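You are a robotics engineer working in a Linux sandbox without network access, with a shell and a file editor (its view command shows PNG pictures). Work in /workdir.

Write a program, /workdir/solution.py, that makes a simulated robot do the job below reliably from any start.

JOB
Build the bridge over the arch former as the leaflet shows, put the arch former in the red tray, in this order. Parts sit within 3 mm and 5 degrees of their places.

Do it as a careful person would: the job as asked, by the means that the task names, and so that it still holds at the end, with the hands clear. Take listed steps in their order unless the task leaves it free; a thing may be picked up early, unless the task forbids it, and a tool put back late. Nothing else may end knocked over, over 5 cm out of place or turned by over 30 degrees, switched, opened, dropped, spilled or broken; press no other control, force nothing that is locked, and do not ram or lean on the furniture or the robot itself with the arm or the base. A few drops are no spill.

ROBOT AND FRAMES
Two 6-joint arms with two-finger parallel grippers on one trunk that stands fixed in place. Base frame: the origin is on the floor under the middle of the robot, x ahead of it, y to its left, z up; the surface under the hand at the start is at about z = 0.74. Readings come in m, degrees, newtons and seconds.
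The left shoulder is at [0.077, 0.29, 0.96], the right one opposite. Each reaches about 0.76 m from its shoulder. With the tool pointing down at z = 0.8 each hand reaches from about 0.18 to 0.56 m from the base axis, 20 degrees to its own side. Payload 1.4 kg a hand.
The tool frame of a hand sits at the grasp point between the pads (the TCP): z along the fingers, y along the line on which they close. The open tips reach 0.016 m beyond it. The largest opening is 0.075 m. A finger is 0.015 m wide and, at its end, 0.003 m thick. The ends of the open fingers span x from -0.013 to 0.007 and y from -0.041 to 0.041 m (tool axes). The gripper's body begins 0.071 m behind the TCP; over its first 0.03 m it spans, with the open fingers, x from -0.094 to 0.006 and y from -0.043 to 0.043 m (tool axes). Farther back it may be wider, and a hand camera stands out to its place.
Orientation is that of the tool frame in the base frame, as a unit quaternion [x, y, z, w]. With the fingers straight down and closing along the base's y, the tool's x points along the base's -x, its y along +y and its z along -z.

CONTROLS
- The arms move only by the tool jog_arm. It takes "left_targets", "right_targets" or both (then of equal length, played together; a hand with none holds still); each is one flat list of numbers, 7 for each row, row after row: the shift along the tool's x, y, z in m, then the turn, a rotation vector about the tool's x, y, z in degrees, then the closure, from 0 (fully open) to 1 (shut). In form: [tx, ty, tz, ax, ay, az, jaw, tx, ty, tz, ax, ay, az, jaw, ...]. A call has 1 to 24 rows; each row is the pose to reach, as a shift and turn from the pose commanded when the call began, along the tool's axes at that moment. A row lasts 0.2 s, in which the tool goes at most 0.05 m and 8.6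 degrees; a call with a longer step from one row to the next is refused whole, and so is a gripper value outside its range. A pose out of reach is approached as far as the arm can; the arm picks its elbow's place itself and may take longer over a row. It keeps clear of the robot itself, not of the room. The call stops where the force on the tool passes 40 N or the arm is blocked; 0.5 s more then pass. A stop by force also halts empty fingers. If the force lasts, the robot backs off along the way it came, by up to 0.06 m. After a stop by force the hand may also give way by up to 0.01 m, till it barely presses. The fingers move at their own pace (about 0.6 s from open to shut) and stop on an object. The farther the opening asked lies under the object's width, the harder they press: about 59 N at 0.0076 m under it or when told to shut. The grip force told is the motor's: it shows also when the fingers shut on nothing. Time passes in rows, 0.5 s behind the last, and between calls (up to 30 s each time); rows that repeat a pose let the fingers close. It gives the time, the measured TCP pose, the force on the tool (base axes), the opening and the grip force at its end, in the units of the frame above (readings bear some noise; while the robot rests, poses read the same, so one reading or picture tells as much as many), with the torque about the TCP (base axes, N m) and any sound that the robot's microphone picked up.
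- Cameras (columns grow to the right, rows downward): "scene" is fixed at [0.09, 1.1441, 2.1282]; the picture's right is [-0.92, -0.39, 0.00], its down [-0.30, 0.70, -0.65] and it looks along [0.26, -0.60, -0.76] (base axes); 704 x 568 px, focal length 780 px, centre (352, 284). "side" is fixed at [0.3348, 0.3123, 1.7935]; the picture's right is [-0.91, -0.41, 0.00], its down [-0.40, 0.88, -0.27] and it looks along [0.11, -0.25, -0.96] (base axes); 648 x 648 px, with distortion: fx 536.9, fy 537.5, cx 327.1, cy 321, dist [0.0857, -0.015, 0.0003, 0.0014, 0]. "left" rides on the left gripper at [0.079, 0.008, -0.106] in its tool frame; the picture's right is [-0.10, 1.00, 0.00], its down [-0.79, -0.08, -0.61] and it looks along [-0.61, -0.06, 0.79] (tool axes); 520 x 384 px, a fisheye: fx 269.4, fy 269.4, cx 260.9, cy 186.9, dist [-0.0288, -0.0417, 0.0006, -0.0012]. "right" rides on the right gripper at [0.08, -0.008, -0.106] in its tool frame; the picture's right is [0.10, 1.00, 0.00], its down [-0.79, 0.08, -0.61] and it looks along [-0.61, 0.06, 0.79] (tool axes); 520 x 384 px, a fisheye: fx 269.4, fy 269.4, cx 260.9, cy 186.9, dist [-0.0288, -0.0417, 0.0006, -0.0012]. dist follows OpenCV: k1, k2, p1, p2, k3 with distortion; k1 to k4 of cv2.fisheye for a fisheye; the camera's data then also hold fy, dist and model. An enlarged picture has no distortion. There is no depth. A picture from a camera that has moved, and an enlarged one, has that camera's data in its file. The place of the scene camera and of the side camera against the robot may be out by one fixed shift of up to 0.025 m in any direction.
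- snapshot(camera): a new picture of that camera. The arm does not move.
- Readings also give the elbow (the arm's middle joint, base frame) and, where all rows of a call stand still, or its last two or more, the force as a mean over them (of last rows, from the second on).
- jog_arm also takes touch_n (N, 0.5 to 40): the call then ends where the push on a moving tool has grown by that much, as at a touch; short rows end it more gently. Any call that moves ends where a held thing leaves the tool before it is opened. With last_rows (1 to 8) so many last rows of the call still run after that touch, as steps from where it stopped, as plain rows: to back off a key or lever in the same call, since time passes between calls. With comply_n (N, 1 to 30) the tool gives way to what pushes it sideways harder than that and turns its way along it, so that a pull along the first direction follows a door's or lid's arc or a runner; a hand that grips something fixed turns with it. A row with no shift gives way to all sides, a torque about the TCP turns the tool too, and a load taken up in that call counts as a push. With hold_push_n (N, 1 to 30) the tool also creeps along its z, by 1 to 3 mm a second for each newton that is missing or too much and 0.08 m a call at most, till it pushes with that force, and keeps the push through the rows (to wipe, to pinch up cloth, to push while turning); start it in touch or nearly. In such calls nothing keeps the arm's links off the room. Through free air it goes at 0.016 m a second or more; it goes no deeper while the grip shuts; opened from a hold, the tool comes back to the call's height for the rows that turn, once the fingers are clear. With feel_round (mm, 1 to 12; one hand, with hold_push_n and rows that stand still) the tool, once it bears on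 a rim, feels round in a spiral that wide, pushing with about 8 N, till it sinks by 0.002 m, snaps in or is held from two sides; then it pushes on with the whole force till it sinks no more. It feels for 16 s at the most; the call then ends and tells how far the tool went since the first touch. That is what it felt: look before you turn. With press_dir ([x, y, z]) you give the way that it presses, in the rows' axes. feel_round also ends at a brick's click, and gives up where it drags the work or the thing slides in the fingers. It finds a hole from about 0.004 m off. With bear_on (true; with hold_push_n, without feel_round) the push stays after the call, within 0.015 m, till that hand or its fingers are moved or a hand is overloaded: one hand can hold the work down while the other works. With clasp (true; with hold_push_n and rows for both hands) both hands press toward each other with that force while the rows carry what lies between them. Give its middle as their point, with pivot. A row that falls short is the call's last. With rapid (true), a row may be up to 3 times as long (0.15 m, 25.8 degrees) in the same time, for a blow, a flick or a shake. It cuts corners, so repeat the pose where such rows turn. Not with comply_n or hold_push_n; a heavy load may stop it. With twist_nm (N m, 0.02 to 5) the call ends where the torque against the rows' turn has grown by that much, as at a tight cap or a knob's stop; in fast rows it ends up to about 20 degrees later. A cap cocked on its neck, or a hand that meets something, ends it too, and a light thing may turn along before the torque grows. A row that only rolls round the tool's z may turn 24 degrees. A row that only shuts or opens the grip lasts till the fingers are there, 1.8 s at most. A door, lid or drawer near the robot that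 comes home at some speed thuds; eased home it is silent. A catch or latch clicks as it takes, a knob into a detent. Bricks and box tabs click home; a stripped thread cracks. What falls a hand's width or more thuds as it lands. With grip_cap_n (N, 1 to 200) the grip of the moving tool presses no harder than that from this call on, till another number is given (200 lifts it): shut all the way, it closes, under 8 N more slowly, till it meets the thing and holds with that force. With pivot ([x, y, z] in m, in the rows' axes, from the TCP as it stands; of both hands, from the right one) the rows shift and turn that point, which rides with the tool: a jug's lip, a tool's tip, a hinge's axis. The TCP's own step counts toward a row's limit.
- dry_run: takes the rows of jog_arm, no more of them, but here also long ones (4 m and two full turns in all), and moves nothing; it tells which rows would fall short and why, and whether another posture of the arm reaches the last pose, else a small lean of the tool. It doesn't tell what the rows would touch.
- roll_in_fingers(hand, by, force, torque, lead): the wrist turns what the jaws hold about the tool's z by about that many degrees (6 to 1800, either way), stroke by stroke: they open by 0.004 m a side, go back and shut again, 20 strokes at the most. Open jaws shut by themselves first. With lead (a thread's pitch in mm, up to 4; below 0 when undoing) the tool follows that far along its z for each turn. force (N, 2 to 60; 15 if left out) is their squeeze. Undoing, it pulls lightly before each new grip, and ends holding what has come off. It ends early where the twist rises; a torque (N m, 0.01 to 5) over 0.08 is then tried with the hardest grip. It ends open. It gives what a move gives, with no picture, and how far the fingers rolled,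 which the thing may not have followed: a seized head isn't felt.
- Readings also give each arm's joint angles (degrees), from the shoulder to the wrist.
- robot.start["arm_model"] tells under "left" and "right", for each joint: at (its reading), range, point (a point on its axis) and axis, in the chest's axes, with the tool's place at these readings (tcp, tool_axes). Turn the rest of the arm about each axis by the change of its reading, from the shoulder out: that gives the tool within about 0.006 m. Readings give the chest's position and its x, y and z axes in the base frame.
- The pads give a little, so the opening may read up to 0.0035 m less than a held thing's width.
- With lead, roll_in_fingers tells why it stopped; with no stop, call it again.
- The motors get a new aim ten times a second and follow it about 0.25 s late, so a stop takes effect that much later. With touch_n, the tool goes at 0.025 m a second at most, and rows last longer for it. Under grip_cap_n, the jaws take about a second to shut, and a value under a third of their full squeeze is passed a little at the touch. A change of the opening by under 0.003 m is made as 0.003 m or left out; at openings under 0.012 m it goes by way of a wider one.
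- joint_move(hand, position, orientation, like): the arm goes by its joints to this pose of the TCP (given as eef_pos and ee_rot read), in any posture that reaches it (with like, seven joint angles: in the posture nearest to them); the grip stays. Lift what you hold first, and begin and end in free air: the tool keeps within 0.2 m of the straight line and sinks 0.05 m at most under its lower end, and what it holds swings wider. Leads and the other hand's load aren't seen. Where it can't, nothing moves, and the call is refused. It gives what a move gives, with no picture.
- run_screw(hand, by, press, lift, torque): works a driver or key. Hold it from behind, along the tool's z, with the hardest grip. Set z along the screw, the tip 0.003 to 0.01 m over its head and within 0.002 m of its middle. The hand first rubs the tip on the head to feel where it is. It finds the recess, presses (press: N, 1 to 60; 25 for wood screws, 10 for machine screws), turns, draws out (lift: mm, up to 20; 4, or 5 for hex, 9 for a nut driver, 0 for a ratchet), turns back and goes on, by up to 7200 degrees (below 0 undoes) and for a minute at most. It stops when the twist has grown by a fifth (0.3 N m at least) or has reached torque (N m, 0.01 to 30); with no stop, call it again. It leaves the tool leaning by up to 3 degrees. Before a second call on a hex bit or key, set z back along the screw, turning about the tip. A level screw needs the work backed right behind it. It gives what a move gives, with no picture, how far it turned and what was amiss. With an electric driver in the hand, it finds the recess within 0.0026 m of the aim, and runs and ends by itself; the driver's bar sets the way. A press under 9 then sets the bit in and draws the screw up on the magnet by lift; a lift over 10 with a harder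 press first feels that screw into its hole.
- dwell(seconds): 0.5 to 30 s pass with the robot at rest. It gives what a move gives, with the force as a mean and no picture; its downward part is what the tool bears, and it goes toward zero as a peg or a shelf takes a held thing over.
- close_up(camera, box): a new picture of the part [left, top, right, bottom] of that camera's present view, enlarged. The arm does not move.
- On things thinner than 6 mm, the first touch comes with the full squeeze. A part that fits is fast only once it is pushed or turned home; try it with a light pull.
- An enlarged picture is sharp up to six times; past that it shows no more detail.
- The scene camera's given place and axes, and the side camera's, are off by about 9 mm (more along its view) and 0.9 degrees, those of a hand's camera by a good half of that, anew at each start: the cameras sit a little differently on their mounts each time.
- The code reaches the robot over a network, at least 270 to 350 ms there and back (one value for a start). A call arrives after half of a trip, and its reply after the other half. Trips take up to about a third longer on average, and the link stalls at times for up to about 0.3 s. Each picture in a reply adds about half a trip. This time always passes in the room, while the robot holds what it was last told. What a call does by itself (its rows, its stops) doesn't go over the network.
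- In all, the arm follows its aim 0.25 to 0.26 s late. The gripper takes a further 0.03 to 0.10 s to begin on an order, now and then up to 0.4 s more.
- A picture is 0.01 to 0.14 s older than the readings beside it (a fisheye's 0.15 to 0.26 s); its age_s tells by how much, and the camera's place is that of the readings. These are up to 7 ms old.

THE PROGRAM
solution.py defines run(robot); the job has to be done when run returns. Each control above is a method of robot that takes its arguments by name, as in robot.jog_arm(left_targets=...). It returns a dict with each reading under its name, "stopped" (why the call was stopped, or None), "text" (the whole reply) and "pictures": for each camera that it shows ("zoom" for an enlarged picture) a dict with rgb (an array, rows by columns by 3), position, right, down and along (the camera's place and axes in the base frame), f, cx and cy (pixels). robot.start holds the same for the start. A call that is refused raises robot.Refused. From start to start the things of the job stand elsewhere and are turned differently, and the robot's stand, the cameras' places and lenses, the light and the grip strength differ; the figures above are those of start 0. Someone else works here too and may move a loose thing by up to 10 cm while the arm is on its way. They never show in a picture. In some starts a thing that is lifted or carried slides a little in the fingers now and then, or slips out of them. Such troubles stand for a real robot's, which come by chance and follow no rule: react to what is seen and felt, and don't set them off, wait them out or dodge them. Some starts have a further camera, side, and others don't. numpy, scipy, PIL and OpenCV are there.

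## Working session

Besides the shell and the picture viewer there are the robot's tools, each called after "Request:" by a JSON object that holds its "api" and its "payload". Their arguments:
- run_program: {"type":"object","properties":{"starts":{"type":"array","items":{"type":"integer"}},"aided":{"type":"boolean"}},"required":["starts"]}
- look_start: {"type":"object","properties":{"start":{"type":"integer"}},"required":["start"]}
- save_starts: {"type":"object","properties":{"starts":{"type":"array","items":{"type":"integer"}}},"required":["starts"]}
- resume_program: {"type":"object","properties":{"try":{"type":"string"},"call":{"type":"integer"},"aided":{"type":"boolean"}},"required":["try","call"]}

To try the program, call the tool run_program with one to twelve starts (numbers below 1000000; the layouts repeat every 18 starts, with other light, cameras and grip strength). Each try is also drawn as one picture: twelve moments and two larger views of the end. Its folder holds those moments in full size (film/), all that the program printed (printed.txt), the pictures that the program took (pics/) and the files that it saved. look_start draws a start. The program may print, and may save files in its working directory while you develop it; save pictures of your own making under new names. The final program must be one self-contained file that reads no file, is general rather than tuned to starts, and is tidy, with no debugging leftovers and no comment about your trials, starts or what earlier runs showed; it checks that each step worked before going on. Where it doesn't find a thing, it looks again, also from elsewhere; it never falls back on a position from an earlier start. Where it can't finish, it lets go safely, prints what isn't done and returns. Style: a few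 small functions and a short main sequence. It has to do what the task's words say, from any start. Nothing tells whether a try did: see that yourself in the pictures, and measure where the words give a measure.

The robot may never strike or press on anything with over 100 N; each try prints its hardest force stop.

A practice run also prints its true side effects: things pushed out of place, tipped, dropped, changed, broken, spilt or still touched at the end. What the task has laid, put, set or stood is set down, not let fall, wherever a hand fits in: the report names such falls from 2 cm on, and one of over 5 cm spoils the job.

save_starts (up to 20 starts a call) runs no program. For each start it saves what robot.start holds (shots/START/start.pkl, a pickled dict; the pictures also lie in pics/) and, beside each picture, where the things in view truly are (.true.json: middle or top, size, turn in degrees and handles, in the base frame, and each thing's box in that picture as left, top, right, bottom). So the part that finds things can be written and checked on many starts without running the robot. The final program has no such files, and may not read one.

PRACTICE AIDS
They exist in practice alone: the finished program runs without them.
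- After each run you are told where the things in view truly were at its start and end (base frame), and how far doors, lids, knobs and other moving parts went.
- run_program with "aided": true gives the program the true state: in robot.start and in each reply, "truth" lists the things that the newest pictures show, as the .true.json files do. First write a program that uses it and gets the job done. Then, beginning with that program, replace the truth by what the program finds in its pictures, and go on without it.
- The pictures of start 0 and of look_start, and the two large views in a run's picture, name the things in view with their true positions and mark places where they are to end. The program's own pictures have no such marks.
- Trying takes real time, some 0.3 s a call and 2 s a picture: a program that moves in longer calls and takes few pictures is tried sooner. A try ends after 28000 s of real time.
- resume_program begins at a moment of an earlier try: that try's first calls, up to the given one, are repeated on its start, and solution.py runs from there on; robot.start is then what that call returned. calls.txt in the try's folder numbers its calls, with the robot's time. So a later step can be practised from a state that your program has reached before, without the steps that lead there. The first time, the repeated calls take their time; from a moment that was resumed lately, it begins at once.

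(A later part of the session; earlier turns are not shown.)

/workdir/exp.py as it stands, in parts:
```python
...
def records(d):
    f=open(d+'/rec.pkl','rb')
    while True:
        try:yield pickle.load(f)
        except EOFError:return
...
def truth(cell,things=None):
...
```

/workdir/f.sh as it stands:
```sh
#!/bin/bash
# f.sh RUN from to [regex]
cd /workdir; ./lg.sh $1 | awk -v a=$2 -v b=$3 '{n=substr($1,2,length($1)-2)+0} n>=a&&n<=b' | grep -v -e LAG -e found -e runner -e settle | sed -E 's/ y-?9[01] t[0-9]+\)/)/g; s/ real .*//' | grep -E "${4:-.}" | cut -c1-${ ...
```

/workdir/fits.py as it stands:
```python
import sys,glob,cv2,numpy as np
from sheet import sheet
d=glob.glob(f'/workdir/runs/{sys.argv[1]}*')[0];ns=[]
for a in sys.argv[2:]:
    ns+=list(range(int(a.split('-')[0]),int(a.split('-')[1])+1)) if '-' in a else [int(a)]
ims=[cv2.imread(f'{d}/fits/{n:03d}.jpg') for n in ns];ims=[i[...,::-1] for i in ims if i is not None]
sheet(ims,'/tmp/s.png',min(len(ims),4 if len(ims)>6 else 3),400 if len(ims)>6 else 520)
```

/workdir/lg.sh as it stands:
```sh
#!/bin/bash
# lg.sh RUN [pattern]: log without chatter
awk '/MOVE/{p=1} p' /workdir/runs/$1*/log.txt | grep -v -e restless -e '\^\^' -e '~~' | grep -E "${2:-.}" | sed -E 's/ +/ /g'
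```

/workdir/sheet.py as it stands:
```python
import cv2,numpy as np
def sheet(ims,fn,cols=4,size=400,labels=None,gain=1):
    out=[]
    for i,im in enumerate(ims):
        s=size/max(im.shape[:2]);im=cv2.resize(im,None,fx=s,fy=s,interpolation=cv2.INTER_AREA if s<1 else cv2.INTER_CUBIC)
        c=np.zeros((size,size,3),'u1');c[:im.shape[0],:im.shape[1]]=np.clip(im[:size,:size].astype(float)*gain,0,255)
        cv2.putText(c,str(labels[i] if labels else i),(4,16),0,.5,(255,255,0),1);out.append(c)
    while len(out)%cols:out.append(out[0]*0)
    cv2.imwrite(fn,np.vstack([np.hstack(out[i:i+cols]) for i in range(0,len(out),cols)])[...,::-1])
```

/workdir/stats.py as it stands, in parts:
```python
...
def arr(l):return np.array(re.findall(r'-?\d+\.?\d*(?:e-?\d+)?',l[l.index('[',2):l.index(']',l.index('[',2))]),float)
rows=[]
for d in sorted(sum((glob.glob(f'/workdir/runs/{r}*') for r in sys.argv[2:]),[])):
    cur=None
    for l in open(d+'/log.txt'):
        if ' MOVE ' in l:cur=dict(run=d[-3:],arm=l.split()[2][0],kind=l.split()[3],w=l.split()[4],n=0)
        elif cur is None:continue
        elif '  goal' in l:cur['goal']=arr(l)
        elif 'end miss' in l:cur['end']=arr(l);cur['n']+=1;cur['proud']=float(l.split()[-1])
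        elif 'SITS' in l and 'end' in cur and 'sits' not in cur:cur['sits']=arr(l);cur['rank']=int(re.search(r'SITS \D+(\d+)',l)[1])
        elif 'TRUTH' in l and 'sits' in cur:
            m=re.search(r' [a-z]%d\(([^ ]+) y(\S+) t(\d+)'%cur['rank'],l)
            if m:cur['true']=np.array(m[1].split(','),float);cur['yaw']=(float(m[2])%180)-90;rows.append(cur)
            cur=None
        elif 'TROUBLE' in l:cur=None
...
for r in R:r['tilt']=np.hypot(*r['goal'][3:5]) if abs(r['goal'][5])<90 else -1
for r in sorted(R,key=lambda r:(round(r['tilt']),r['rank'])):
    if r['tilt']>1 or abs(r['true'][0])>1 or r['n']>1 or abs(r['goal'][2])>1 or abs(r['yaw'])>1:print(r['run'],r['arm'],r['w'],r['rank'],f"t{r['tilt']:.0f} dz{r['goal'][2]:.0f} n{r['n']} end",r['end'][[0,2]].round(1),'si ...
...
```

```bash
cd /workdir && export OMP_NUM_THREADS=1 OPENBLAS_NUM_THREADS=1 && cat > slips.py <<'E'
import sys;sys.path.insert(0,'/workdir')
from exp import *
import glob
for d in sorted(sum((glob.glob(f'/workdir/runs/{r}*') for r in sys.argv[1:]),[])):
    R=list(records(d));shut=None
    for i,(n,k,r) in enumerate(R):
        if n=='jog_arm':
            h='left' if 'left_targets' in k else 'right';rows=np.reshape(k[h+'_targets'],(-1,7))
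            if len(rows)==1 and rows[0,6]==1:shut=(i,r['time_s'],np.array(r[h+'_eef_pos'])*1000,r[h+'_grip_width']*1000)
            if r['stopped'] and 'left the tool' in r['stopped']:
                p=np.array(r[h+'_eef_pos'])*1000
                st=np.linalg.norm(np.diff(np.vstack([[0,0,0],rows[:,:3]]),axis=0),axis=1)*1000
                print(d[-3:],i,h,'shut at',shut[0],shut[2].round(),f'w{shut[3]:.0f} dt {r["time_s"]-shut[1]:.1f}','now',p.round(),r['stopped'][11:17],'steps',st.round().astype(int)[:12])
                L=r.get('truth');
E
python3 slips.py 022 023 024 025; grep -n -i -E "drop|fell|fall|slip" runs/025_start1{08,13,15,17}/printed.txt runs/025_start1{08,13,15,17}/calls.txt | head; ./f.sh 025_start115 380 460 | head -40
```

```text
t91 985 left shut at 948 [522.  83. 871.] w51 dt 42.6 now [523.  81. 890.] row 6  steps [2 3 4 3 1 0]
108 160 left shut at 158 [388. 241. 768.] w43 dt 5.5 now [371. 205. 886.] row 6  steps [15 29 44 16 21 22 23 24 25 25 26 26]
108 263 left shut at 259 [335. 370. 770.] w43 dt 12.8 now [ 364. -184.  786.] row 9  steps [2 3 5 5 5 5 5 5 5 5 3 2]
113 225 right shut at 189 [462.  10. 764.] w43 dt 75.2 now [641. -68. 806.] row 4  steps [0 0 0 0]
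115 155 left shut at 153 [ 447. -163.  781.] w44 dt 6.1 now [575.  30. 868.] row 8  steps [14 28 33 41 41 41 41 41 41 41 41 24]
115 209 left shut at 207 [ 440. -170.  785.] w43 dt 5.1 now [ 480. -112.  873.] row 4  steps [14 28 36 42 42 41 40 39 39 38 37 26]
115 397 right shut at 395 [394.  59. 770.] w43 dt 6.4 now [400.  45. 874.] row 7  steps [14 28 12  7  8  9 10 11 12 12 13 13]
117 219 left shut at 217 [339. 267. 761.] w43 dt 5.4 now [346. 253. 878.] row 6  steps [14 29 42  9 10 10 10 11 11 12 13 13]
[380] #181 lying stone 0.67 311 [-0.05 0.43 0.53 0.24 0.28 0.22]
[385] #182 held stone 0.73 314 [ 0.35 -0.18 0.33 -0.84 -0.43 -0.15]
[388] MOVE right stone w44 twist 0 from [398.08 33.59] to [629.6 -9.38 807.11] last=True tilt 12 lean d61
[391] #183 lying stone 0.85 270 [ 0.14 -2.16 0.05 -0.05 -0.15 -0.07]
[393] #184 lying stone 0.79 307 [ 0.56 0.22 -0.18 -0.31 -0.16 -0.24]
[397] STOP ['time_s: 1023.9', "right joints allow a turn about the tool's z of: [40.0, -190.0]", 'heard: thud', 'stopped in row 7 (righ
[397] TROUBLE the right arm was stopped on its way: stopped in row 7 (right hand): the held thing left the tool; the commanded pose is 
[404] #185 bridge plate 0.68 833 [ 0.17 1.88 -0.18 0.09 -0.07 0.15]
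[404] #186 built former 0.73 215 [ 0.04 -0.06 -0.2 -0.04 0.01 -0.07]
[404] SITS form0 [-2.62 -0.11 -0.2 -0.04 0.01 -0.07] 0.73 215 True
[404] #187 built abutment 0.64 156 [ 0.03 0.1 -0. -0.08 0.03 0.16]
[404] SITS abut1 [ 0.04 0.13 -0. -0.08 0.03 0.16] 0.64 156 True
[404] #188 built stone 0.87 76 [ 0.06 -0.9 -0.02 0.13 0.11 0.26]
[404] SITS ston4 [-0.01 -0.92 -0. 0.13 0.11 0.26] 0.87 76 True
[404] TRUTH f0(-4,0.0,-0.3) a1(0,-0.3,0.2) a2(0,-0.7,0.2) s3(-2,0.8,-0.1) s4(0,-0.8,-0.1)
[408] #189 bridge plate 0.65 842 [ 0.69 -0.14 1.03 0.07 -0.2 -0.09]
[408] #190 built former 0.68 250 [ 0.12 0.13 -0.12 -0.14 -0.11 -0.26]
[408] SITS form0 [-2.55 0.09 -0.12 -0.14 -0.11 -0.26] 0.68 250 True
[408] #191 built abutment 0.63 142 [ 0.41 -0.32 0.01 0.07 -0. -0. ]
[408] SITS abut2 [ 0.41 -0.34 0. 0.07 -0. -0. ] 0.63 142 True
[408] #192 built stone 0.78 83 [-0.32 0.5 -0.17 0.02 -0.01 0.12]
[408] SITS ston3 [-1.2 0.49 -0.18 0.02 -0.01 0.12] 0.78 83 True
[408] TRUTH f0(-4,0.0,-0.3) a1(0,-0.3,0.2) a2(0,-0.7,0.2) s3(-2,0.8,-0.1) s4(0,-0.8,-0.1)
[427] MISSING ['stone']
[454] MISSING ['stone']
[460] #229 bridge plate 0.67 829 [-0.13 0.41 -0.19 0.07 -0.09 0.12]
[460] #230 built former 0.73 218 [-0.03 -0.17 -0.2 -0.06 0.01 -0.11]
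[460] SITS form0 [-2.58 -0.05 -0.2 -0.06 0.01 -0.11] 0.73 218 True
[460] #231 built abutment 0.64 156 [ 0.04 0.15 -0.03 -0.07 0.04 0.09]
[460] SITS abut1 [ 0.05 0.17 -0.03 -0.07 0.04 0.09] 0.64 156 True
[460] #232 built stone 0.87 77 [ 0.04 -0.86 -0.03 0.12 0.13 0.22]
[460] SITS ston4 [ 0. -0.88 -0. 0.12 0.13 0.22] 0.87 77 True
[460] TRUTH f0(-4,0.0,-0.3) a1(0,-0.3,0.2) a2(0,-0.7,0.2) s3(-2,0.8,-0.1) s4(0,-0.8,-0.1)
```

```bash
cd /workdir && W=250 ./f.sh 025_start116 300 500 'SITS keys|PRESS|NUDGE|REPICK|MOVE|TRUTH|lag|end miss' | awk '/TRUTH/{if(last==$0)next} {print}' | sed -E 's/ (f0|a1|a2|p10|p11)\([^)]*\)//g' | head -70
```

```text
[309] MOVE right stone w44 twist 0 from [401.25 159.35] to [577.23 -63.24 813.69] last=True tilt 2 lean d42
[328] lag [-0.7 -0.32 -1.07 0.39 -0.01 -0. ]
[330] end miss [-0.84 2.26 -0.38 0.28 -0.03 0.1 ] 0.7
[335] TRUTH s3(-1,0.8,-0.1) s4(-1,0.2,0.9) s5(0,0.7,-0.2) s6(0,-0.7,0.8) s7(0,1.7,0.5)
[335] MOVE left stone w44 twist 0 from [574.76 190.7 ] to [576.91 -18.07 816.74] last=True tilt 10 lean d49
[349] lag [ 0.13 -0.41 0.38 -0.24 0.16 -0.01]
[350] end miss [-0.39 -0.57 0.35 -0.12 0.08 0.23] 1.4
[353] TRUTH s3(-1,0.8,-0.1) s4(-1,0.2,0.9) s5(0,0.7,-0.2) s6(0,0.3,0.8) s7(0,1.7,0.5) s8(-3,-0.7,0.5)
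[361] NUDGE ston8 -2.2419338255506016 right [np.float64(50.5)] -0.35352406742397247
[366] TRUTH s3(-1,0.8,-0.1) s4(-1,0.2,0.9) s5(0,0.7,-0.2) s6(0,0.3,0.8) s7(0,1.7,0.5) s8(0,-0.7,0.5)
[366] MOVE right keystone w44 twist 0 from [508.4 165.04] to [577.25 -40.65 826.5 ] last=True tilt 0 lean d48
[384] lag [ 0.68 0.16 0.65 -0.04 0.26 0.26]
[386] end miss [-0.63 1.66 -0.38 -0.01 0.8 0.29] -1.1
[391] SITS keys9 [ 0.54 0.89 1.19 -0.22 -0.1 0.04] 0.92 75 True
[391] TRUTH s3(-1,0.8,-0.1) s4(0,1.2,0.9) s5(0,0.7,-0.2) s6(0,0.3,0.8) s7(0,0.7,0.5) s8(0,0.3,0.5) k9(0,1.0,1.3)
[391] MOVE right pier w26 twist 0 from [ 445.12 -384.73] to [577.25 76.35 789.2 ] last=True tilt 0 lean d48
[407] lag [ 0.76 0.1 3.19 0.16 -0.15 0.02]
[408] end miss [1.48 0.89 3.58 0.12 0.01 0.1 ] 1.6
[411] TRUTH s3(-1,0.8,-0.1) s4(0,1.2,0.9) s5(0,0.7,-0.2) s6(0,0.3,0.8) s7(0,0.7,-0.5) s8(0,0.3,0.5) k9(0,1.0,1.3)
[411] MOVE right pier w26 twist 0 from [ 360.17 -461.11] to [ 577.25 -157.65 789.2 ] last=True tilt 0 lean d18
[426] lag [ 0.29 -0.15 1.54 -0.13 -0.08 -0.35]
[427] end miss [-0.24 -0.7 2.26 -0.2 0.43 -0.41] 0.5
[430] TRUTH s3(-1,0.8,-0.1) s4(0,1.2,0.9) s5(0,0.7,-0.2) s6(0,0.3,0.8) s7(0,0.7,-0.5) s8(0,0.3,0.5) k9(0,1.0,1.3)
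[433] SITS keys9 [ 0.72 0.23 0.1 -0.11 -0.04 -0.05] 0.83 64 True
[433] TRUTH s3(-1,0.8,-0.1) s4(0,1.2,0.9) s5(0,0.7,-0.2) s6(0,0.3,0.8) s7(0,0.7,-0.5) s8(0,0.3,0.5) k9(0,1.0,1.3)
[436] SITS keys9 [ 0.63 0.11 0.09 0.06 -0.01 -0.01] 0.91 67 True
[436] TRUTH s3(-1,0.8,-0.1) s4(0,1.2,0.9) s5(0,0.7,-0.2) s6(0,0.3,0.8) s7(0,0.7,-0.5) s8(0,0.3,0.5) k9(0,1.0,1.3)
[436] MOVE right deck w50 twist 0 from [371.27 -48.26] to [577.23 -40.65 845.57] last=True tilt 2 lean u24
[454] lag [-0.35 0.66 4.21 0.2 0.35 0.17]
[456] end miss [-1.17 1.65 4.36 0.36 0.88 0.25] 3.6
[459] TRUTH s3(-1,0.8,-0.1) s4(0,1.2,0.9) s5(0,0.7,-0.2) s6(0,0.3,0.8) s7(0,0.7,-0.5) s8(0,0.3,0.5) k9(0,1.0,1.3) d12(0,1.0,-0.1)
[459] MOVE right lamp w14 twist 0 from [ 359.52 -220.39] to [577.25 -40.65 852.8 ] last=True tilt 0 lean u48
[478] lag [-0.17 0.06 0.85 0. 0.01 0.02]
[480] end miss [-0. 1.38 0.73 0.21 -0.06 0.13] -1.2
[484] TRUTH s3(-1,0.8,-0.1) s4(0,1.2,0.9) s5(0,0.7,-0.2) s6(0,0.3,0.8) s7(0,0.7,-0.5) s8(0,0.3,0.5) k9(0,1.0,1.3) d12(0,1.0,-0.1) l13(0,1.0,0.7 y95 t0)
[488] TRUTH s3(-1,0.8,-0.1) s4(0,1.2,0.9) s5(0,0.7,-0.2) s6(0,0.3,0.8) s7(0,0.7,-0.5) s8(0,0.3,0.5) k9(0,1.0,1.3) d12(0,1.0,-0.1) l13(0,1.0,0.7 y95 t0)
[491] TRUTH s3(-1,0.8,-0.1) s4(0,1.2,0.9) s5(0,0.7,-0.2) s6(0,0.3,0.8) s7(0,0.7,-0.5) s8(0,0.3,0.5) k9(0,1.0,1.3) d12(0,1.0,-0.1) l13(0,1.0,0.7 y95 t0)
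[493] TRUTH s3(-1,0.8,-0.1) s4(0,1.2,0.9) s5(0,0.7,-0.2) s6(0,0.3,0.8) s7(0,0.7,-0.5) s8(0,0.3,0.5) k9(0,1.0,1.3) d12(0,1.0,-0.1) l13(0,1.0,0.7 y95 t0)
[495] TRUTH s3(-1,0.8,-0.1) s4(0,1.2,0.9) s5(0,0.7,-0.2) s6(0,0.3,0.8) s7(0,0.7,-0.5) s8(0,0.3,0.5) k9(0,1.0,1.3) d12(0,1.0,-0.1) l13(0,1.0,0.7 y95 t0)
[495] MOVE right former w22 twist 0 from [574.7 -40.43] to [ 604.17 -380.19 743.11] last=True tilt 0 lean d42
```

```bash
cd /workdir && for s in 109 110 111 114 116 117 119; do grep TRUTH runs/025_start$s/log.txt | grep -E 'f0.*k9' | tail -n 2 | head -1 | sed -E 's/ y-?(89|90|91) t[0-9]+\)/)/g' | cut -c1-300; done; W=200 ./f.sh 025_start113 186 232 | head -40
```

```text
[464] TRUTH f0(-1,1.0,-0.3) a1(0,0.7,0.2) a2(0,-0.7,0.2) s3(-1,-0.2,0.9) s4(0,1.2,0.9) s5(0,-0.3,-0.2) s6(-1,0.3,0.8) s7(1,0.7,-0.5) s8(0,0.3,-0.5) k9(-1,0.0,0.3) p10(1,1.0,0.6) p11(0,0.0,0.6) d12(1,1.0,-0.1) l13(1,1.0,0.7 y107 t0)
[492] TRUTH f0(-2,0.0,-0.3) a1(0,0.7,0.2) a2(0,-0.7,0.2) s3(0,-0.2,0.9) s4(3,1.2,0.9) s5(1,-0.3,-0.2) s6(13,0.3,-0.2) s7(3,0.7,-0.5) s8(13,0.3,0.5) k9(6,0.0,0.3) p10(1,0.0,0.6) p11(0,-1.0,0.6) d12(2,-1.0,-0.1) l13(2,-1.0,0.7 y-97 t0)
[491] TRUTH f0(-2,-1.0,-0.3) a1(0,0.7,0.2) a2(0,-0.7,0.2) s3(0,-2.2,1.9) s4(0,-0.8,-0.1) s5(0,-1.3,0.8) s6(0,-0.7,-0.2) s7(-1,-1.3,-0.5) s8(0,-0.7,-0.5) k9(0,-1.0,0.3) p10(0,0.0,0.6) p11(0,-1.0,0.6) d12(-1,-1.0,-0.1) l13(-2,-1.0,0.7 y-50 t0)
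[532] TRUTH f0(-2,0.0,-0.3) a1(0,0.7,0.2) a2(0,-0.7,0.2) s3(0,-1.2,0.9) s4(-1,0.2,0.9) s5(0,-1.3,0.8) s6(-1,0.3,-0.2) s7(1,-0.3,-0.5) s8(1,-0.7,-0.5) k9(0,0.0,0.3) p10(1,0.0,0.6) p11(1,-1.0,0.6) d12(1,-2.0,-0.1) l13(1,-2.0,0.7 y75 t0)
[493] TRUTH f0(-2,1.0,-0.3) a1(0,0.7,0.2) a2(0,-0.7,0.2) s3(-1,0.8,-0.1) s4(0,1.2,0.9) s5(0,0.7,-0.2) s6(0,0.3,0.8) s7(0,0.7,-0.5) s8(0,0.3,0.5) k9(0,1.0,1.3) p10(0,0.0,0.6) p11(0,0.0,0.6) d12(0,1.0,-0.1) l13(0,1.0,0.7 y95 t0)
[581] TRUTH f0(-1,0.0,-0.3) a1(0,0.7,0.2) a2(0,-0.7,0.2) s3(0,-2.2,1.9) s4(-1,1.2,0.9) s5(0,-2.3,0.8) s6(-1,0.3,-0.2) s7(0,-1.3,0.5) s8(0,1.3,0.5) k9(0,-2.0,1.3) p10(0,0.0,0.6) p11(0,-1.0,0.6) d12(0,-1.0,0.9)
[569] TRUTH f0(-2,1.0,-0.3) a1(0,0.7,0.2) a2(0,0.3,0.2) s3(0,-0.2,0.9) s4(1,2.2,1.9) s5(-1,0.7,-0.2) s6(0,1.3,0.8) s7(0,0.7,-0.5) s8(-1,1.3,-0.5) k9(-1,1.0,0.3) p10(1,1.0,0.6) p11(0,1.0,0.6) d12(0,2.0,-0.1) l13(0,2.0,0.7 y-165 t0)
[187] #73 lying stone 0.72 306 [ 0.32 0.57 -0.07 -0.12 -0.34 -0.08]
[192] #74 bridge plate 0.65 493 [ 1.75 -2.06 -0.4 0.34 -0.07 -0.48]
[192] #75 held stone 0.77 155 [-0.24 -0.26 0.03 0.33 -0.11 0.51]
[192] goal [ -1.6 0. 8.24 -0. -22. 0. ] 8.266493324620889
[194] #76 bridge plate 0.68 491 [ 1.25 -0.53 0.37 0.2 -0.02 -0.42]
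[194] #77 held stone 0.86 120 [-0. 0.07 0.06 0.12 -0.04 0.06]
[194] hover miss [-1.69 0.73 -1.41 0.03 0.03 0.46]
[198] lag [ 0.59 -0.01 2.75 0.1 -0.05 0.02]
[199] #78 bridge plate 0.68 501 [ 0.67 0.49 0.02 0.13 -0.02 -0.22]
[199] #79 held stone 0.84 120 [-0.05 0.01 0.06 0.02 0.03 0. ]
[199] end miss [ 0.71 -0.26 3.14 0.1 0.05 -0.1 ] 4.2
[203] #80 bridge plate 0.60 545 [-0.67 1.06 0.25 -0.14 -0. -0.23]
[203] #81 built stone 0.78 159 [-2.7 1.16 -0.4 0.12 -0.12 0.41]
[203] SITS ston3 [-2.64 1.13 -0.42 0.12 -0.12 0.41] 0.78 159 True
[203] TRUTH f0(-1,1.0,-0.3) a1(0,-0.3,0.2) a2(0,0.3,0.2) s3(-3,0.8,-0.1)
[205] #82 bridge plate 0.55 702 [ 0.05 0.4 0.03 -0.12 -0.04 -0.16]
[208] #83 bridge plate 0.66 498 [ 1.08 -2.48 0.1 0.22 0.01 -0.17]
[208] NUDGE ston3 -2.6425608214980523 right [np.float64(51.0)] 24.903295113848298
[209] width 50.99999999999999
[212] #84 bridge plate 0.65 520 [ 0.17 1.02 0.07 0.11 -0.09 -0.07]
[212] #85 built stone 0.82 137 [ 4.52 1.48 -0.07 -0.02 0.06 0.52]
[212] SITS ston3 [ 1.98 1.49 -0.07 -0.02 0.07 0.52] 0.82 137 True
[212] TRUTH f0(-1,1.0,-0.3) a1(0,-0.3,0.2) a2(0,0.3,0.2) s3(2,0.8,-0.1)
[214] #86 bridge plate 0.55 716 [-0.72 1.01 -0.14 -0.25 0.03 -0.01]
[216] #87 bridge plate 0.66 484 [ 0.19 -1.86 -1. -0.05 0.11 -0.15]
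[216] NUDGE ston3 1.9810061718935623 right [np.float64(49.75)] 26.8554577936952
[217] width 50.5
[220] #88 bridge plate 0.43 524 [ 0.24 -0.46 0.05 -0.06 -0.32 0.17]
[220] #89 built stone 0.91 125 [-0.72 2.18 -0.31 0.11 0.74 2.26]
[220] SITS ston3 [ 1.78 2.18 -0.33 0.13 0.74 2.26] 0.91 125 True
[220] TRUTH f0(-2,-1.0,-0.3 y-87 t0) a1(0,0.7,0.2) a2(0,-0.7,0.2) s3(2,0.8,-0.1 y-89 t54)
[222] #90 bridge plate 0.40 697 [ 0. -1.43 0.87 -0.26 0.02 0.07]
[224] #91 bridge plate 0.48 522 [ 0.15 -0.77 -1.86 0.01 -0.2 0.14]
[224] NUDGE ston3 1.7816807601842566 right [np.float64(49.75)] 26.603017434212806
[225] STOP ['time_s: 533.2', "right joints allow a turn about the tool's z of: [10.0, -40.0]", 'stopped in row 4 (right hand): the held thing left the tool; the commanded pose is now the measured one'
[225] width 47.800000000000004
[228] #92 bridge plate 0.41 558 [-0.24 2.41 0.73 -0.15 0.1 0.19]
[228] #93 built stone 0.86 121 [ 8.01 0.55 -3.09 0.33 0.04 3.94]
[228] SITS ston3 [10.54 0.52 -3.13 0.32 0.03 3.94] 0.86 121 False
[228] TRUTH f0(-3,-2.0,-0.3 y-86 t0) a1(0,0.7,0.2) a2(0,-0.7,0.2) s3(9,0.8,-0.1 y-89 t54)
```

```bash
cd /workdir && cat > stats2.py <<'E'
import sys
sys.argv=[sys.argv[0],'stone']+sys.argv[1:]
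src=open('/workdir/stats.py').read().split("for r in sorted(R")[0]
src=src.replace("cur['yaw']=","cur['fy']=float(re.search(r'f0\\([^,]+,([^,]+)',l)[1]);cur['yaw']=")
exec(src)
ang={3:54,4:-54,5:36,6:-36,7:18,8:-18,9:0}
for k in ang:
    a=np.radians(ang[k]);rad=np.array([0,-np.sin(a),np.cos(a)]);tan=np.array([0,np.cos(a),np.sin(a)])*(np.sign(a) or 1)
    Q=[r for r in R if r['rank']==k]
    f=lambda key,v:' '.join(f'{r[key][:3]@v:5.1f}' for r in Q)
    print(k,'run  ',' '.join(f"{r['run']:>5}" for r in Q));print('  tilt ',' '.join(f"{r['tilt']:5.0f}" for r in Q));print('  f rad',' '.join(f"{r['fy']*rad[1]:5.1f}" for r in Q))
    print('  end r',f('end',rad));print('  sit r',f('sits',rad));print('  tru r',f('true',rad));print('  tru t',f('true',tan))
E
python3 stats2.py 025
```

```text
3 run     108   109   110   111   113   113   114   115   116   117   119
  tilt     -1    -1     0    -1    22    -1    -1    -1    -1    -1     0
  f rad  -0.8  -0.8  -0.0  -0.0  -0.8   1.6  -0.8  -0.0  -0.8  -0.8  -0.8
  end r   0.7   2.0   0.4  -0.5   2.1   0.8   0.0   0.7  -1.7   0.9  -1.4
  sit r  -0.9  -0.8  -0.9   0.3  -1.2  -0.8  -1.3  -0.9  -1.5   1.0  -1.2
  tru r  -0.7  -0.7  -0.7   0.7  -0.7  -0.7  -0.7  -0.7  -0.7  -0.7  -0.7
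  tru t   0.4   0.4   0.4   0.6   0.4   0.4   0.4   0.4   0.4   0.4   0.4
4 run     108   109   110   111   113   114   115   116   117   119
  tilt      0     0     0     0    12    -1    -1    -1    -1    -1
  f rad   0.8   0.8   0.0   0.0  -1.6   0.0   0.0   0.8   0.8   0.8
  end r  -0.3   0.9   2.6   0.2   1.5  -0.6   1.1   2.1   2.2   0.4
  sit r  -0.2  -0.1  -0.4   0.0  -0.7  -0.6  -0.7  -0.1   0.2  -0.1
  tru r   0.7  -0.1   0.1   0.7   0.1  -0.7  -0.7   0.7   0.7   0.7
  tru t   0.6   1.2  -0.2   0.6  -0.2   0.4   0.4   0.6   0.6   0.6
5 run     108   109   110   111   113   114   116   117   119
  tilt      2     0    -1     6    20    12    -1     2    -1
  f rad  -0.6  -0.6  -0.0   0.6   1.2  -0.0  -0.6  -0.6  -0.6
  end r   0.8   2.4  -0.0  -0.7   0.9  -0.8  -1.0  -0.3  -1.2
  sit r  -0.2  -0.1   0.0  -0.3  -0.4  -0.1  -0.7   0.1   0.1
  tru r  -0.6  -0.6  -0.6   0.8  -0.6   0.2  -1.2  -1.2  -0.6
  tru t   0.4   0.4   0.4   0.2   0.4   1.0   1.3   1.3   0.4
6 run     108   109   110   111   113   114   116   117   119
  tilt     -1     0    -1     0    12    14     0    -1     0
  f rad   0.6   0.6   0.0  -0.6  -1.2   0.0   0.6   0.6   0.6
  end r   0.9   0.7   0.5  -0.0   1.3   2.2  -0.5   0.1   1.4
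  sit r  -0.1  -0.3  -0.3  -0.2  -1.1  -0.1  -0.1  -0.3  -0.2
  tru r   0.2   0.2   0.8  -1.2  -0.6   0.2   0.2   0.8   0.2
  tru t   1.0   1.0   0.2   1.3   0.4   1.0   1.0   0.2   1.0
7 run     108   109   110   111   113   114   116   117   119
  tilt      6    -1    -1    -1    -1    18    -1     0     2
  f rad  -0.3  -0.3  -0.0   0.3   0.6  -0.0  -0.3  -0.3  -0.3
  end r  -2.0   0.5   2.1   1.7  -1.8   0.2  -1.1   0.5  -1.7
  sit r   9.5   0.1   0.0   0.1  -0.5  -0.6  -0.1  -0.6   0.1
  tru r  -0.0   0.3  -0.7   0.6   0.3   0.3  -0.0  -0.0  -0.7
  tru t   1.8   0.8   0.5  -0.1   0.8   0.8   1.8   1.8   0.5
8 run     109   110   111   113   114   116   117   119
  tilt     -1     0     0    -1    14    10    -1     0
  f rad   0.3   0.0  -0.3  -0.6   0.0   0.3   0.3   0.3
  end r  -0.8   2.2  -2.0  -0.9  -0.8   0.2  -0.8  -0.5
  sit r  -0.4   0.1  -0.1   0.2   0.1  -0.1   4.0  -0.0
  tru r   0.3   0.3  -1.0   0.3  -0.0   0.3   0.9   0.6
  tru t   0.8   0.8   1.5   0.8   1.8   0.8  -1.1  -0.1
9 run     109   110   111   113   114   116   117   119
  tilt     -1     0     0    -1    20    -1    -1    -1
  f rad  -0.0  -0.0   0.0   0.0  -0.0  -0.0  -0.0  -0.0
  end r   2.8   3.1   0.7   1.6   1.6  -0.4   0.6   0.6
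  sit r   0.2  -0.1   0.1   0.7   0.0   1.2  -0.1   0.9
  tru r   0.3   0.3   0.3   2.3   0.3   1.3   0.3   1.3
  tru t   0.0   0.0  -1.0   0.0   0.0   1.0   0.0   0.0
```

```bash
cd /workdir && for s in 111 117 119; do echo == $s; W=230 ./f.sh 025_start$s 150 600 'MOVE.*(stone|former)|TRUTH|NUDGE|PRESS|REPICK' | sed -E 's/ (a1|a2|p10|p11|d12|l13)\([^)]*\)//g; s/ from .*last/ last/' | awk '{k=$0; sub(/^\[[0-9]+\] /,"",k); if(k==last)next; last=k; print}' | head -28; done
```

```text
== 111
[162] TRUTH f0(-2,0.0,-0.3)
[162] MOVE left stone w44 twist 0 last=False tilt 0 lean d0
[176] MOVE right stone w44 twist 0 last=True tilt 0 lean d54
[195] TRUTH f0(-2,0.0,-0.3) s3(0,-0.2,0.9)
[195] MOVE left stone w44 twist 0 last=True tilt 0 lean u36
[217] TRUTH f0(-2,0.0,-0.3) s3(0,-0.2,0.9) s4(2,0.2,0.9)
[221] PRESS ston4 [ 2.71 0.68 -0.9 0.07 1.44 -3.75] left 5.8329838012751125
[225] TRUTH f0(-2,-1.0,-0.3) s3(0,-0.2,0.9) s4(2,-1.8,-0.1)
[229] NUDGE ston4 2.22914544423225 left [np.float64(53.25)] 0.26861353987615094
[233] TRUTH f0(-2,-1.0,-0.3) s3(0,-0.2,0.9) s4(0,-1.8,-0.1)
[233] MOVE left stone w44 twist 0 last=True tilt 6 lean d19
[255] TRUTH f0(-2,-1.0,-0.3) s3(0,-0.2,0.9) s4(0,-1.8,-0.1) s5(0,-0.3,0.8)
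[255] MOVE left stone w44 twist 0 last=True tilt 0 lean d12
[275] TRUTH f0(-2,-1.0,-0.3) s3(0,-0.2,0.9) s4(0,-1.8,-0.1) s5(0,-0.3,0.8) s6(0,-1.7,-0.2)
[275] MOVE left stone w44 twist 0 last=True tilt 0 lean u18
[295] TRUTH f0(-2,-1.0,-0.3) s3(0,-0.2,0.9) s4(0,-1.8,-0.1) s5(0,-0.3,0.8) s6(0,-1.7,-0.2) s7(-1,-0.3,0.5)
[295] MOVE left stone w44 twist 0 last=True tilt 0 lean d18
[316] TRUTH f0(-2,-1.0,-0.3) s3(0,-0.2,0.9) s4(0,-1.8,-0.1) s5(0,-0.3,0.8) s6(0,-1.7,-0.2) s7(-1,-0.3,0.5) s8(0,-1.7,-0.5)
[316] MOVE left keystone w44 twist 0 last=True tilt 0 lean d24
[341] TRUTH f0(-2,-1.0,-0.3) s3(0,-1.2,0.9) s4(0,-0.8,-0.1) s5(0,-1.3,0.8) s6(0,-0.7,-0.2) s7(-1,-1.3,0.5) s8(0,-0.7,-0.5) k9(0,-1.0,0.3)
[360] TRUTH f0(-2,-1.0,-0.3) s3(0,-2.2,0.9) s4(0,-0.8,-0.1) s5(0,-1.3,0.8) s6(0,-0.7,-0.2) s7(-1,-1.3,0.5) s8(0,-0.7,-0.5) k9(0,-1.0,0.3)
[411] REPICK deck12
[457] TRUTH f0(-2,-1.0,-0.3) s3(0,-2.2,1.9) s4(0,-0.8,-0.1) s5(0,-1.3,0.8) s6(0,-0.7,-0.2) s7(-1,-1.3,-0.5) s8(0,-0.7,-0.5) k9(0,-1.0,0.3)
[482] TRUTH f0(-2,-1.0,-0.3) s3(0,-2.2,1.9) s4(0,-0.8,-0.1) s5(0,-1.3,0.8) s6(0,-0.7,-0.2) s7(-1,-1.3,-0.5) s8(0,-0.7,-0.5) k9(0,-1.0,0.3) l13(-2,-1.0,0
[493] MOVE right former w22 twist 0 last=True tilt 0 lean d42
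[515] TRUTH s3(1,11.8,-6.1 y92 t47) s4(6,-19.8,-13.1 y-100 t48)
== 117
[167] TRUTH f0(-1,1.0,-0.3) s3(0,0.8,-0.1)
[167] MOVE left stone w44 twist 0 last=True tilt 0 lean u36
[188] TRUTH f0(-1,1.0,-0.3) s3(0,0.8,-0.1) s4(0,0.2,0.9)
[188] MOVE left stone w44 twist 0 last=True tilt 2 lean d18
[210] TRUTH f0(-1,1.0,-0.3) s3(0,0.8,-0.1) s4(0,0.2,0.9) s5(0,1.7,-0.2)
[210] MOVE left stone w44 twist 0 last=True tilt 0 lean d6
[225] TRUTH f0(-1,1.0,-0.3) s3(0,0.8,-0.1) s4(0,0.2,0.9) s5(0,1.7,-0.2)
[247] MOVE left stone w44 twist 0 last=True tilt 0 lean d6
[269] TRUTH f0(-1,1.0,-0.3) s3(0,0.8,-0.1) s4(0,0.2,0.9) s5(0,1.7,-0.2) s6(0,0.3,0.8)
[269] MOVE left stone w44 twist 0 last=True tilt 0 lean d18
[296] TRUTH f0(-1,1.0,-0.3) s3(0,0.8,-0.1) s4(0,0.2,0.9) s5(0,1.7,-0.2) s6(0,0.3,0.8) s7(-1,1.7,0.5)
[296] MOVE left stone w44 twist 0 last=True tilt 0 lean d12
[319] TRUTH f0(-1,1.0,-0.3) s3(0,0.8,-0.1) s4(-1,1.2,0.9) s5(0,1.7,-0.2) s6(-1,0.3,-0.2) s7(-1,1.7,0.5) s8(0,1.3,0.5)
[323] PRESS ston8 [ 0.39 -0.56 4.41 -3.92 -0.09 0.01] left 14.118523560752434
[327] TRUTH f0(-1,1.0,-0.3) s3(0,0.8,-0.1) s4(-1,1.2,0.9) s5(0,0.7,-0.2) s6(-1,0.3,-0.2) s7(-1,1.7,0.5) s8(0,1.3,0.5)
[327] MOVE left keystone w44 twist 0 last=True tilt 0 lean d12
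[345] TRUTH f0(-1,1.0,-0.3) s3(0,-0.2,-0.1) s4(-1,4.2,2.9) s5(0,-0.3,0.8) s6(-1,3.3,1.8) s7(-1,-0.3,0.5) s8(0,3.3,1.5) k9(0,0.0,0.3)
[382] TRUTH f0(-1,1.0,-0.3) s3(0,-0.2,0.9) s4(-1,4.2,2.9) s5(0,-0.3,0.8) s6(-1,3.3,1.8) s7(-1,-0.3,0.5) s8(0,3.3,0.5) k9(0,0.0,0.3)
[393] PRESS ston4 [-0.2 3.57 1.74 2.2 1. 1.31] left 8.65793410117016
[397] TRUTH f0(-1,1.0,-0.3) s3(0,-2.2,1.9) s4(-1,1.2,0.9) s5(0,-2.3,1.8) s6(-1,0.3,0.8) s7(-1,-2.3,1.5) s8(0,1.3,0.5) k9(0,-2.0,1.3)
[418] TRUTH f0(-1,1.0,-0.3) s3(0,-2.2,1.9) s4(-1,1.2,0.9) s5(0,-2.3,0.8) s6(-1,1.3,0.8) s7(-1,-1.3,1.5) s8(0,1.3,0.5) k9(0,-2.0,1.3)
[421] REPICK deck12
[439] TRUTH f0(-1,1.0,-0.3) s3(0,-2.2,1.9) s4(-1,1.2,0.9) s5(0,-2.3,0.8) s6(-1,1.3,0.8) s7(0,-1.3,0.5) s8(0,1.3,0.5) k9(0,-2.0,1.3)
[442] REPICK deck12
[452] TRUTH f0(-1,0.0,-0.3) s3(0,-2.2,1.9) s4(-1,1.2,0.9) s5(0,-2.3,0.8) s6(-1,0.3,-0.2) s7(0,-1.3,0.5) s8(0,1.3,0.5) k9(0,-2.0,1.3)
== 119
[150] TRUTH f0(-2,-1.0,-0.3)
[174] TRUTH f0(-2,1.0,-0.3)
[174] MOVE right stone w44 twist 0 last=True tilt 0 lean u24
[195] TRUTH f0(-2,1.0,-0.3) s3(0,0.8,-0.1)
[195] MOVE left stone w44 twist 0 last=True tilt 0 lean u36
[217] TRUTH f0(-2,1.0,-0.3) s3(0,0.8,-0.1) s4(0,0.2,0.9)
[217] MOVE left stone w44 twist 0 last=False tilt 0 lean d0
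[231] MOVE right stone w44 twist 0 last=True tilt 0 lean u24
[256] TRUTH f0(-2,1.0,-0.3) s3(0,0.8,-0.1) s4(0,0.2,0.9) s5(-1,0.7,-0.2)
[256] MOVE left stone w44 twist 0 last=True tilt 0 lean d54
[277] TRUTH f0(-2,1.0,-0.3) s3(0,0.8,-0.1) s4(0,0.2,0.9) s5(-1,0.7,-0.2) s6(-1,-0.7,0.8)
[277] MOVE left stone w44 twist 0 last=False tilt 0 lean d0
[292] MOVE right stone w44 twist 0 last=True tilt 2 lean d42
[315] TRUTH f0(-2,1.0,-0.3) s3(0,0.8,-0.1) s4(0,0.2,0.9) s5(-1,0.7,-0.2) s6(-1,-0.7,0.8) s7(0,0.7,-0.5)
[315] MOVE left stone w44 twist 0 last=True tilt 0 lean d60
[336] TRUTH f0(-2,1.0,-0.3) s3(0,0.8,-0.1) s4(0,0.2,0.9) s5(-1,0.7,-0.2) s6(-1,0.3,-0.2) s7(0,0.7,-0.5) s8(-2,0.3,0.5)
[336] MOVE right keystone w44 twist 0 last=True tilt 10 lean d26
[360] TRUTH f0(-2,1.0,-0.3) s3(0,-0.2,-0.1) s4(0,1.2,0.9) s5(-1,0.7,-0.2) s6(-1,0.3,0.8 y89 t36) s7(-1,0.7,-0.5 y-89 t18) s8(-2,0.3,0.5) k9(-2,0.0,1.3)
[365] PRESS keys9 [-1.03 0.1 0.93 -0.49 -3.16 0.21] right 9.340293375823924
[369] TRUTH f0(-2,1.0,-0.3) s3(0,-0.2,-0.1) s4(0,1.2,0.9) s5(-1,0.7,-0.2) s6(-1,1.3,0.8) s7(-1,0.7,-0.5) s8(-1,0.3,0.5) k9(-1,1.0,0.3)
[408] TRUTH f0(-2,1.0,-0.3) s3(0,-0.2,-0.1) s4(0,2.2,0.9) s5(-1,0.7,-0.2) s6(-1,1.3,0.8) s7(-1,0.7,-0.5) s8(-1,0.3,0.5) k9(-1,1.0,0.3)
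[498] TRUTH f0(-2,1.0,-0.3) s3(0,-0.2,0.9) s4(1,2.2,1.9) s5(-1,0.7,-0.2) s6(0,1.3,0.8) s7(0,0.7,-0.5) s8(-1,1.3,-0.5) k9(-1,1.0,0.3)
[572] MOVE right former w22 twist 0 last=True tilt 0 lean d36
[592] TRUTH s4(1,1.2,0.9)
```

```bash
cd /workdir && ./lg.sh 025_start117 | awk '{n=substr($1,2,length($1)-2)+0} n>=296&&n<=345' | grep -v -E "LAG|lying|TRUTH" | cut -c1-140; echo; for s in 109 110 111 114 116 119; do ./lg.sh 025_start$s | awk '/MOVE.*keystone.*True/{p=1} p&&/settle|lag|end miss|SITS keys/{print} p&&/SITS keys/{exit}' | cut -c1-90; echo; done
```

```text
[296] #137 bridge plate 0.67 678 [ 0.03 0.01 -0.73 0.02 0.08 0.04]
[296] #138 built stone 0.83 122 [-0.37 1.11 -0.3 -0.07 0.05 0.14]
[296] SITS ston7 [-0.35 1.13 -0.3 -0.07 0.05 0.14] 0.83 122 True
[296] #139 built stone 0.87 50 [-0.28 0.95 -0.56 0.09 0.02 0.01]
[296] SITS ston5 [-0.02 0.93 -0.58 0.09 0.02 0.01] 0.87 50 True
[296] MOVE left stone w44 twist 0 from [400.49 289.42] to [480.3 12. 812.92] last=True tilt 0 lean d12 real 1093 cpu 68 sim 690
[306] #142 bridge plate 0.72 670 [ 1.08 1.26 -0.43 -0.01 -0.04 0.15]
[306] #143 held stone 0.71 155 [ 0.64 -0.48 0.03 -0.75 0.02 -0.05]
[306] goal [ 0. 0. 0. 0. 55.62 171.19] 19.68743211811818
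[308] #144 bridge plate 0.63 701 [ 0.27 0.18 0.31 0. -0.04 0.07]
[308] #145 held stone 0.85 81 [ 0. 1.31 -0.49 -0.93 -0. -0.05]
[308] hover miss [-0.02 2.32 -2.54 -0.94 0.1 0.05]
[309] settle [ 0.96 -0.53 -0. ]
[310] settle [0.96 0.17 0.1 ]
[311] settle [ 0.86 -0.03 -0.4 ]
[312] lag [ 0.9 -0.91 -0.36 0.15 0.13 -0.25]
[313] #146 bridge plate 0.64 704 [-0.69 -0.72 0.01 0.03 -0.03 -0.07]
[313] #147 held stone 0.83 76 [-0.21 -0.28 -0.4 1. 0.01 0.08]
[313] end miss [ 1.03 0.27 -0.95 1.14 0.08 0.06] 0.5
[314] settle [ 1.27 -0. -0. ]
[315] settle [ 0.77 0. -0. ]
[316] settle [ 0.77 0. -0. ]
[319] #148 bridge plate 0.60 845 [ 0.02 -0.17 -0.29 -0.34 0.03 0.05]
[319] #149 built stone 0.72 134 [ 0.41 -1.38 4.73 -3.92 -0.09 0.01]
[319] SITS ston8 [ 0.39 -0.56 4.41 -3.92 -0.09 0.01] 0.72 134 False
[319] #150 built stone 0.95 83 [-0.63 -1.22 1.31 -2.66 0.23 -0.09]
[319] SITS ston6 [-0.26 -0.74 0.93 -2.66 0.24 -0.09] 0.95 83 True
[321] #151 bridge plate 0.63 814 [ 0.15 -0.55 0.69 -0.23 -0.11 0.08]
[323] #152 bridge plate 0.67 638 [ 0.93 1.6 0.03 -0.15 -0.01 0.24]
[323] PRESS ston8 [ 0.39 -0.56 4.41 -3.92 -0.09 0.01] left 14.118523560752434
[324] lag [ 0.35 4.46 4.11 1.12 -0.15 -0.15]
[327] #153 bridge plate 0.61 975 [ 0.29 -0.57 -0.19 -0.14 -0.12 -0. ]
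[327] #154 built stone 0.60 117 [ 0.28 -0.3 0.07 0.08 -0.06 0.23]
[327] SITS ston8 [ 0.25 -0.32 0.07 0.08 -0.06 0.22] 0.6 117 True
[327] #155 built stone 0.85 114 [ 0.05 -0.6 0.13 -0.01 -0.07 0.12]
[327] SITS ston6 [-0.23 -0.6 0.13 -0.01 -0.07 0.12] 0.85 114 True
[327] MOVE left keystone w44 twist 0 from [525.22 261.36] to [480.3 -10.59 816.5 ] last=True tilt 0 lean d12 real 1200 cpu 73 sim 760
[336] #158 bridge plate 0.63 591 [-0.9 -1.21 -1.29 -0.12 0.29 -0.02]
[336] #159 held keystone 0.78 136 [-0.3 -0.37 0.18 0.84 -0.34 0.11]
[336] goal [ 0. 0. 0. 0. 0. 180.] 9.708380119902257
[338] #160 bridge plate 0.61 759 [-0.19 -0.52 -1.02 -0.16 0.33 0.04]
[338] #161 held keystone 0.88 78 [ 0.11 0.27 -0.21 -0.77 -0.16 0.21]
[338] hover miss [-1.41 0.44 0.11 -0.26 -0.15 0.21]
[339] settle [ 0.47 0.49 -1.07]
[340] settle [ 0.27 -0.01 -0.57]
[341] lag [-0.12 -0.14 1.45 -0.08 -0.06 0.11]
[342] #162 bridge plate 0.58 733 [-0.32 -0.08 0.98 -0.16 0.07 -0.05]
[342] #163 held keystone 0.78 74 [ 0.2 -0.33 0.37 -0.51 -0.03 0.29]
[342] end miss [ 0.12 -0.54 0.55 -0.53 0.05 0.6 ] -0.3
[345] #164 bridge plate 0.61 873 [-1.02 -0.78 -0.32 -0.2 0.09 -0.18]
[345] #165 built keystone 0.94 94 [ 0.16 -0.04 -0.1 0.01 0.07 0.1 ]
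[345] SITS keys9 [ 0.18 -0.04 -0.1 0.01 0.07 0.1 ] 0.94 94 True
[345] #166 built stone 0.72 101 [-0.07 0.13 0.31 -0.07 0.05 0.2 ]
[345] SITS ston8 [ 0.18 0.15 0.31 -0.07 0.04 0.2 ] 0.72 101 True
[345] #167 built stone 0.82 85 [ 0.04 0.02 0.06 -0.2 0.02 0.11]
[345] SITS ston7 [-0.3 0.07 0.07 -0.2 0.02 0.11] 0.82 85 True
[345] MOVE right pier w26 twist 0 from [ 366.33 -337.07] to [480.3 106.41 789.2 ] last=True tilt 0 lean d42 real 1265 cpu 77 sim 803

[337] settle [ 0.3 -0.84 -1.47]
[338] settle [-0.4 -0.34 -0.47]
[339] lag [-0.11 -1.07 2.32 -0.24 -0.12 -0.11]
[341] end miss [-1.17 -0.45 2.75 -3.44 -0.22 0.32] 2.7
[342] settle [ 0.18 -0. -0. ]
[346] SITS keys9 [-1.18 0.14 0.19 -0.35 -0.04 -0. ] 0.85 95 True

[350] settle [ 0.1 -0.48 -2.09]
[351] settle [-1.1 -0.58 -1.99]
[352] settle [ 1.8 -0.38 1.41]
[353] lag [ 0.77 0.2 3.05 -0.01 0.1 0.02]
[354] end miss [ 0.94 -0.19 3.07 3.7 0.44 0.42] 3.2
[355] settle [ 0.19 0. -0. ]
[359] SITS keys9 [ 1.3 -0.03 -0.07 0.08 0.09 0.02] 0.94 95 True

[331] settle [-0.54 -0.17 -1.48]
[332] settle [ 0.76 -0.57 1.02]
[333] settle [ 0.16 0.53 -0.28]
[334] lag [ 0.1 0.26 0.56 0.25 -0.11 -0.15]
[336] end miss [ 0.72 -0.46 0.71 -0.1 0. -0.13] -0.3
[337] settle [-0.26 0. -0. ]
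[341] SITS keys9 [ 0.84 0.31 0.14 -0.43 0.04 0.04] 0.94 93 True

[386] settle [-0.3 -0.21 -2.78]
[387] settle [-0.5 0.29 -1.28]
[388] settle [ 1.4 -0.31 2.22]
[389] lag [-0.31 0.1 1.73 0.14 -0.27 0.07]
[391] end miss [-1.45 -0.33 1.58 0.31 -0.21 0.36] 0.7
[392] settle [ 0.47 -0. 0. ]
[396] SITS keys9 [-3.5 0.06 0.03 -0.08 -0.11 -0. ] 0.81 127 True

[382] settle [-0.69 -0.05 -2.71]
[383] settle [ 0.01 -0.55 -0.91]
[384] lag [ 0.68 0.16 0.65 -0.04 0.26 0.26]
[386] end miss [-0.63 1.66 -0.38 -0.01 0.8 0.29] -1.1
[387] settle [-0.05 -0. 0. ]
[391] SITS keys9 [ 0.54 0.89 1.19 -0.22 -0.1 0.04] 0.92 75 True

[352] settle [-0.45 -0.35 0.66]
[353] lag [-0.42 -0.1 0.77 0.24 -0.06 0.12]
[355] end miss [0.9 0.41 0.6 0.14 0.08 0.09] -0.3
[356] settle [-0.11 -0. -0. ]
[360] SITS keys9 [-1.03 0.1 0.93 -0.49 -3.16 0.21] 0.9 100 False
```

```bash
cd /workdir && export OMP_NUM_THREADS=1 OPENBLAS_NUM_THREADS=1 && cat > tr.py <<'E'
import sys;sys.path.insert(0,'/workdir')
import exp
from exp import *
import glob
d=glob.glob(f'/workdir/runs/{sys.argv[1]}*')[0];exp.START=int(d.split('start')[-1]);a,b=map(int,sys.argv[2:4])
class S:n=0
exp.spy=S
for i,(n,k,r) in enumerate(records(d)):
    if a<=i<=b and r.get('pictures') and r.get('truth'):
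        S.n=i;truth(None,r['truth']['things'] if isinstance(r['truth'],dict) else r['truth'])
E
python3 tr.py 025_start117 327 345 | sed -E 's/ (a1|a2|f0)\([^)]*\)//g; s/ y-?(89|90|91) / /g'; python3 fits.py 025_start117 160-165
```

```text
[327] TRUTH s3(0,0.8,-0.1 t54) s4(-1,1.2,0.9 t54) s5(0,0.7,-0.2 t36) s6(-1,0.3,-0.2 t36) s7(-1,1.7,0.5 t18) s8(0,1.3,0.5 t63)
[329] TRUTH s3(0,0.8,-0.1 t54) s4(-1,1.2,0.9 t54) s5(0,0.7,-0.2 t36) s6(-1,0.3,-0.2 t36) s7(-1,1.7,0.5 t18) s8(0,1.3,0.5 t63)
[331] TRUTH s3(0,0.8,-0.1 t54) s4(-1,1.2,0.9 t54) s5(0,0.7,-0.2 t36) s6(-1,0.3,-0.2 t36) s7(-1,1.7,0.5 t18) s8(0,1.3,0.5 t63)
[336] TRUTH s3(0,0.8,-0.1 t54) s4(-1,1.2,0.9 t54) s5(0,0.7,-0.2 t36) s6(-1,0.3,-0.2 t36) s7(-1,1.7,0.5 t18) s8(0,1.3,0.5 t63)
[338] TRUTH s3(0,0.8,-0.1 t54) s4(-1,1.2,0.9 t54) s5(0,0.7,-0.2 t36) s6(-1,0.3,-0.2 t36) s7(-1,1.7,0.5 t18) s8(0,1.3,0.5 t63) k9(-2,0.0,7.3 t0)
[342] TRUTH s3(0,-0.2,-0.1 t54) s4(-1,4.2,2.9 t54) s5(0,-0.3,0.8 t36) s6(-1,3.3,1.8 t36) s7(-1,-0.3,0.5 t18) s8(0,3.3,1.5 t68) k9(0,0.0,0.3 t0)
[345] TRUTH s3(0,-0.2,-0.1 t54) s4(-1,4.2,2.9 t54) s5(0,-0.3,0.8 t36) s6(-1,3.3,1.8 t36) s7(-1,-0.3,0.5 t18) s8(0,3.3,1.5 t68) k9(0,0.0,0.3 t0)
```

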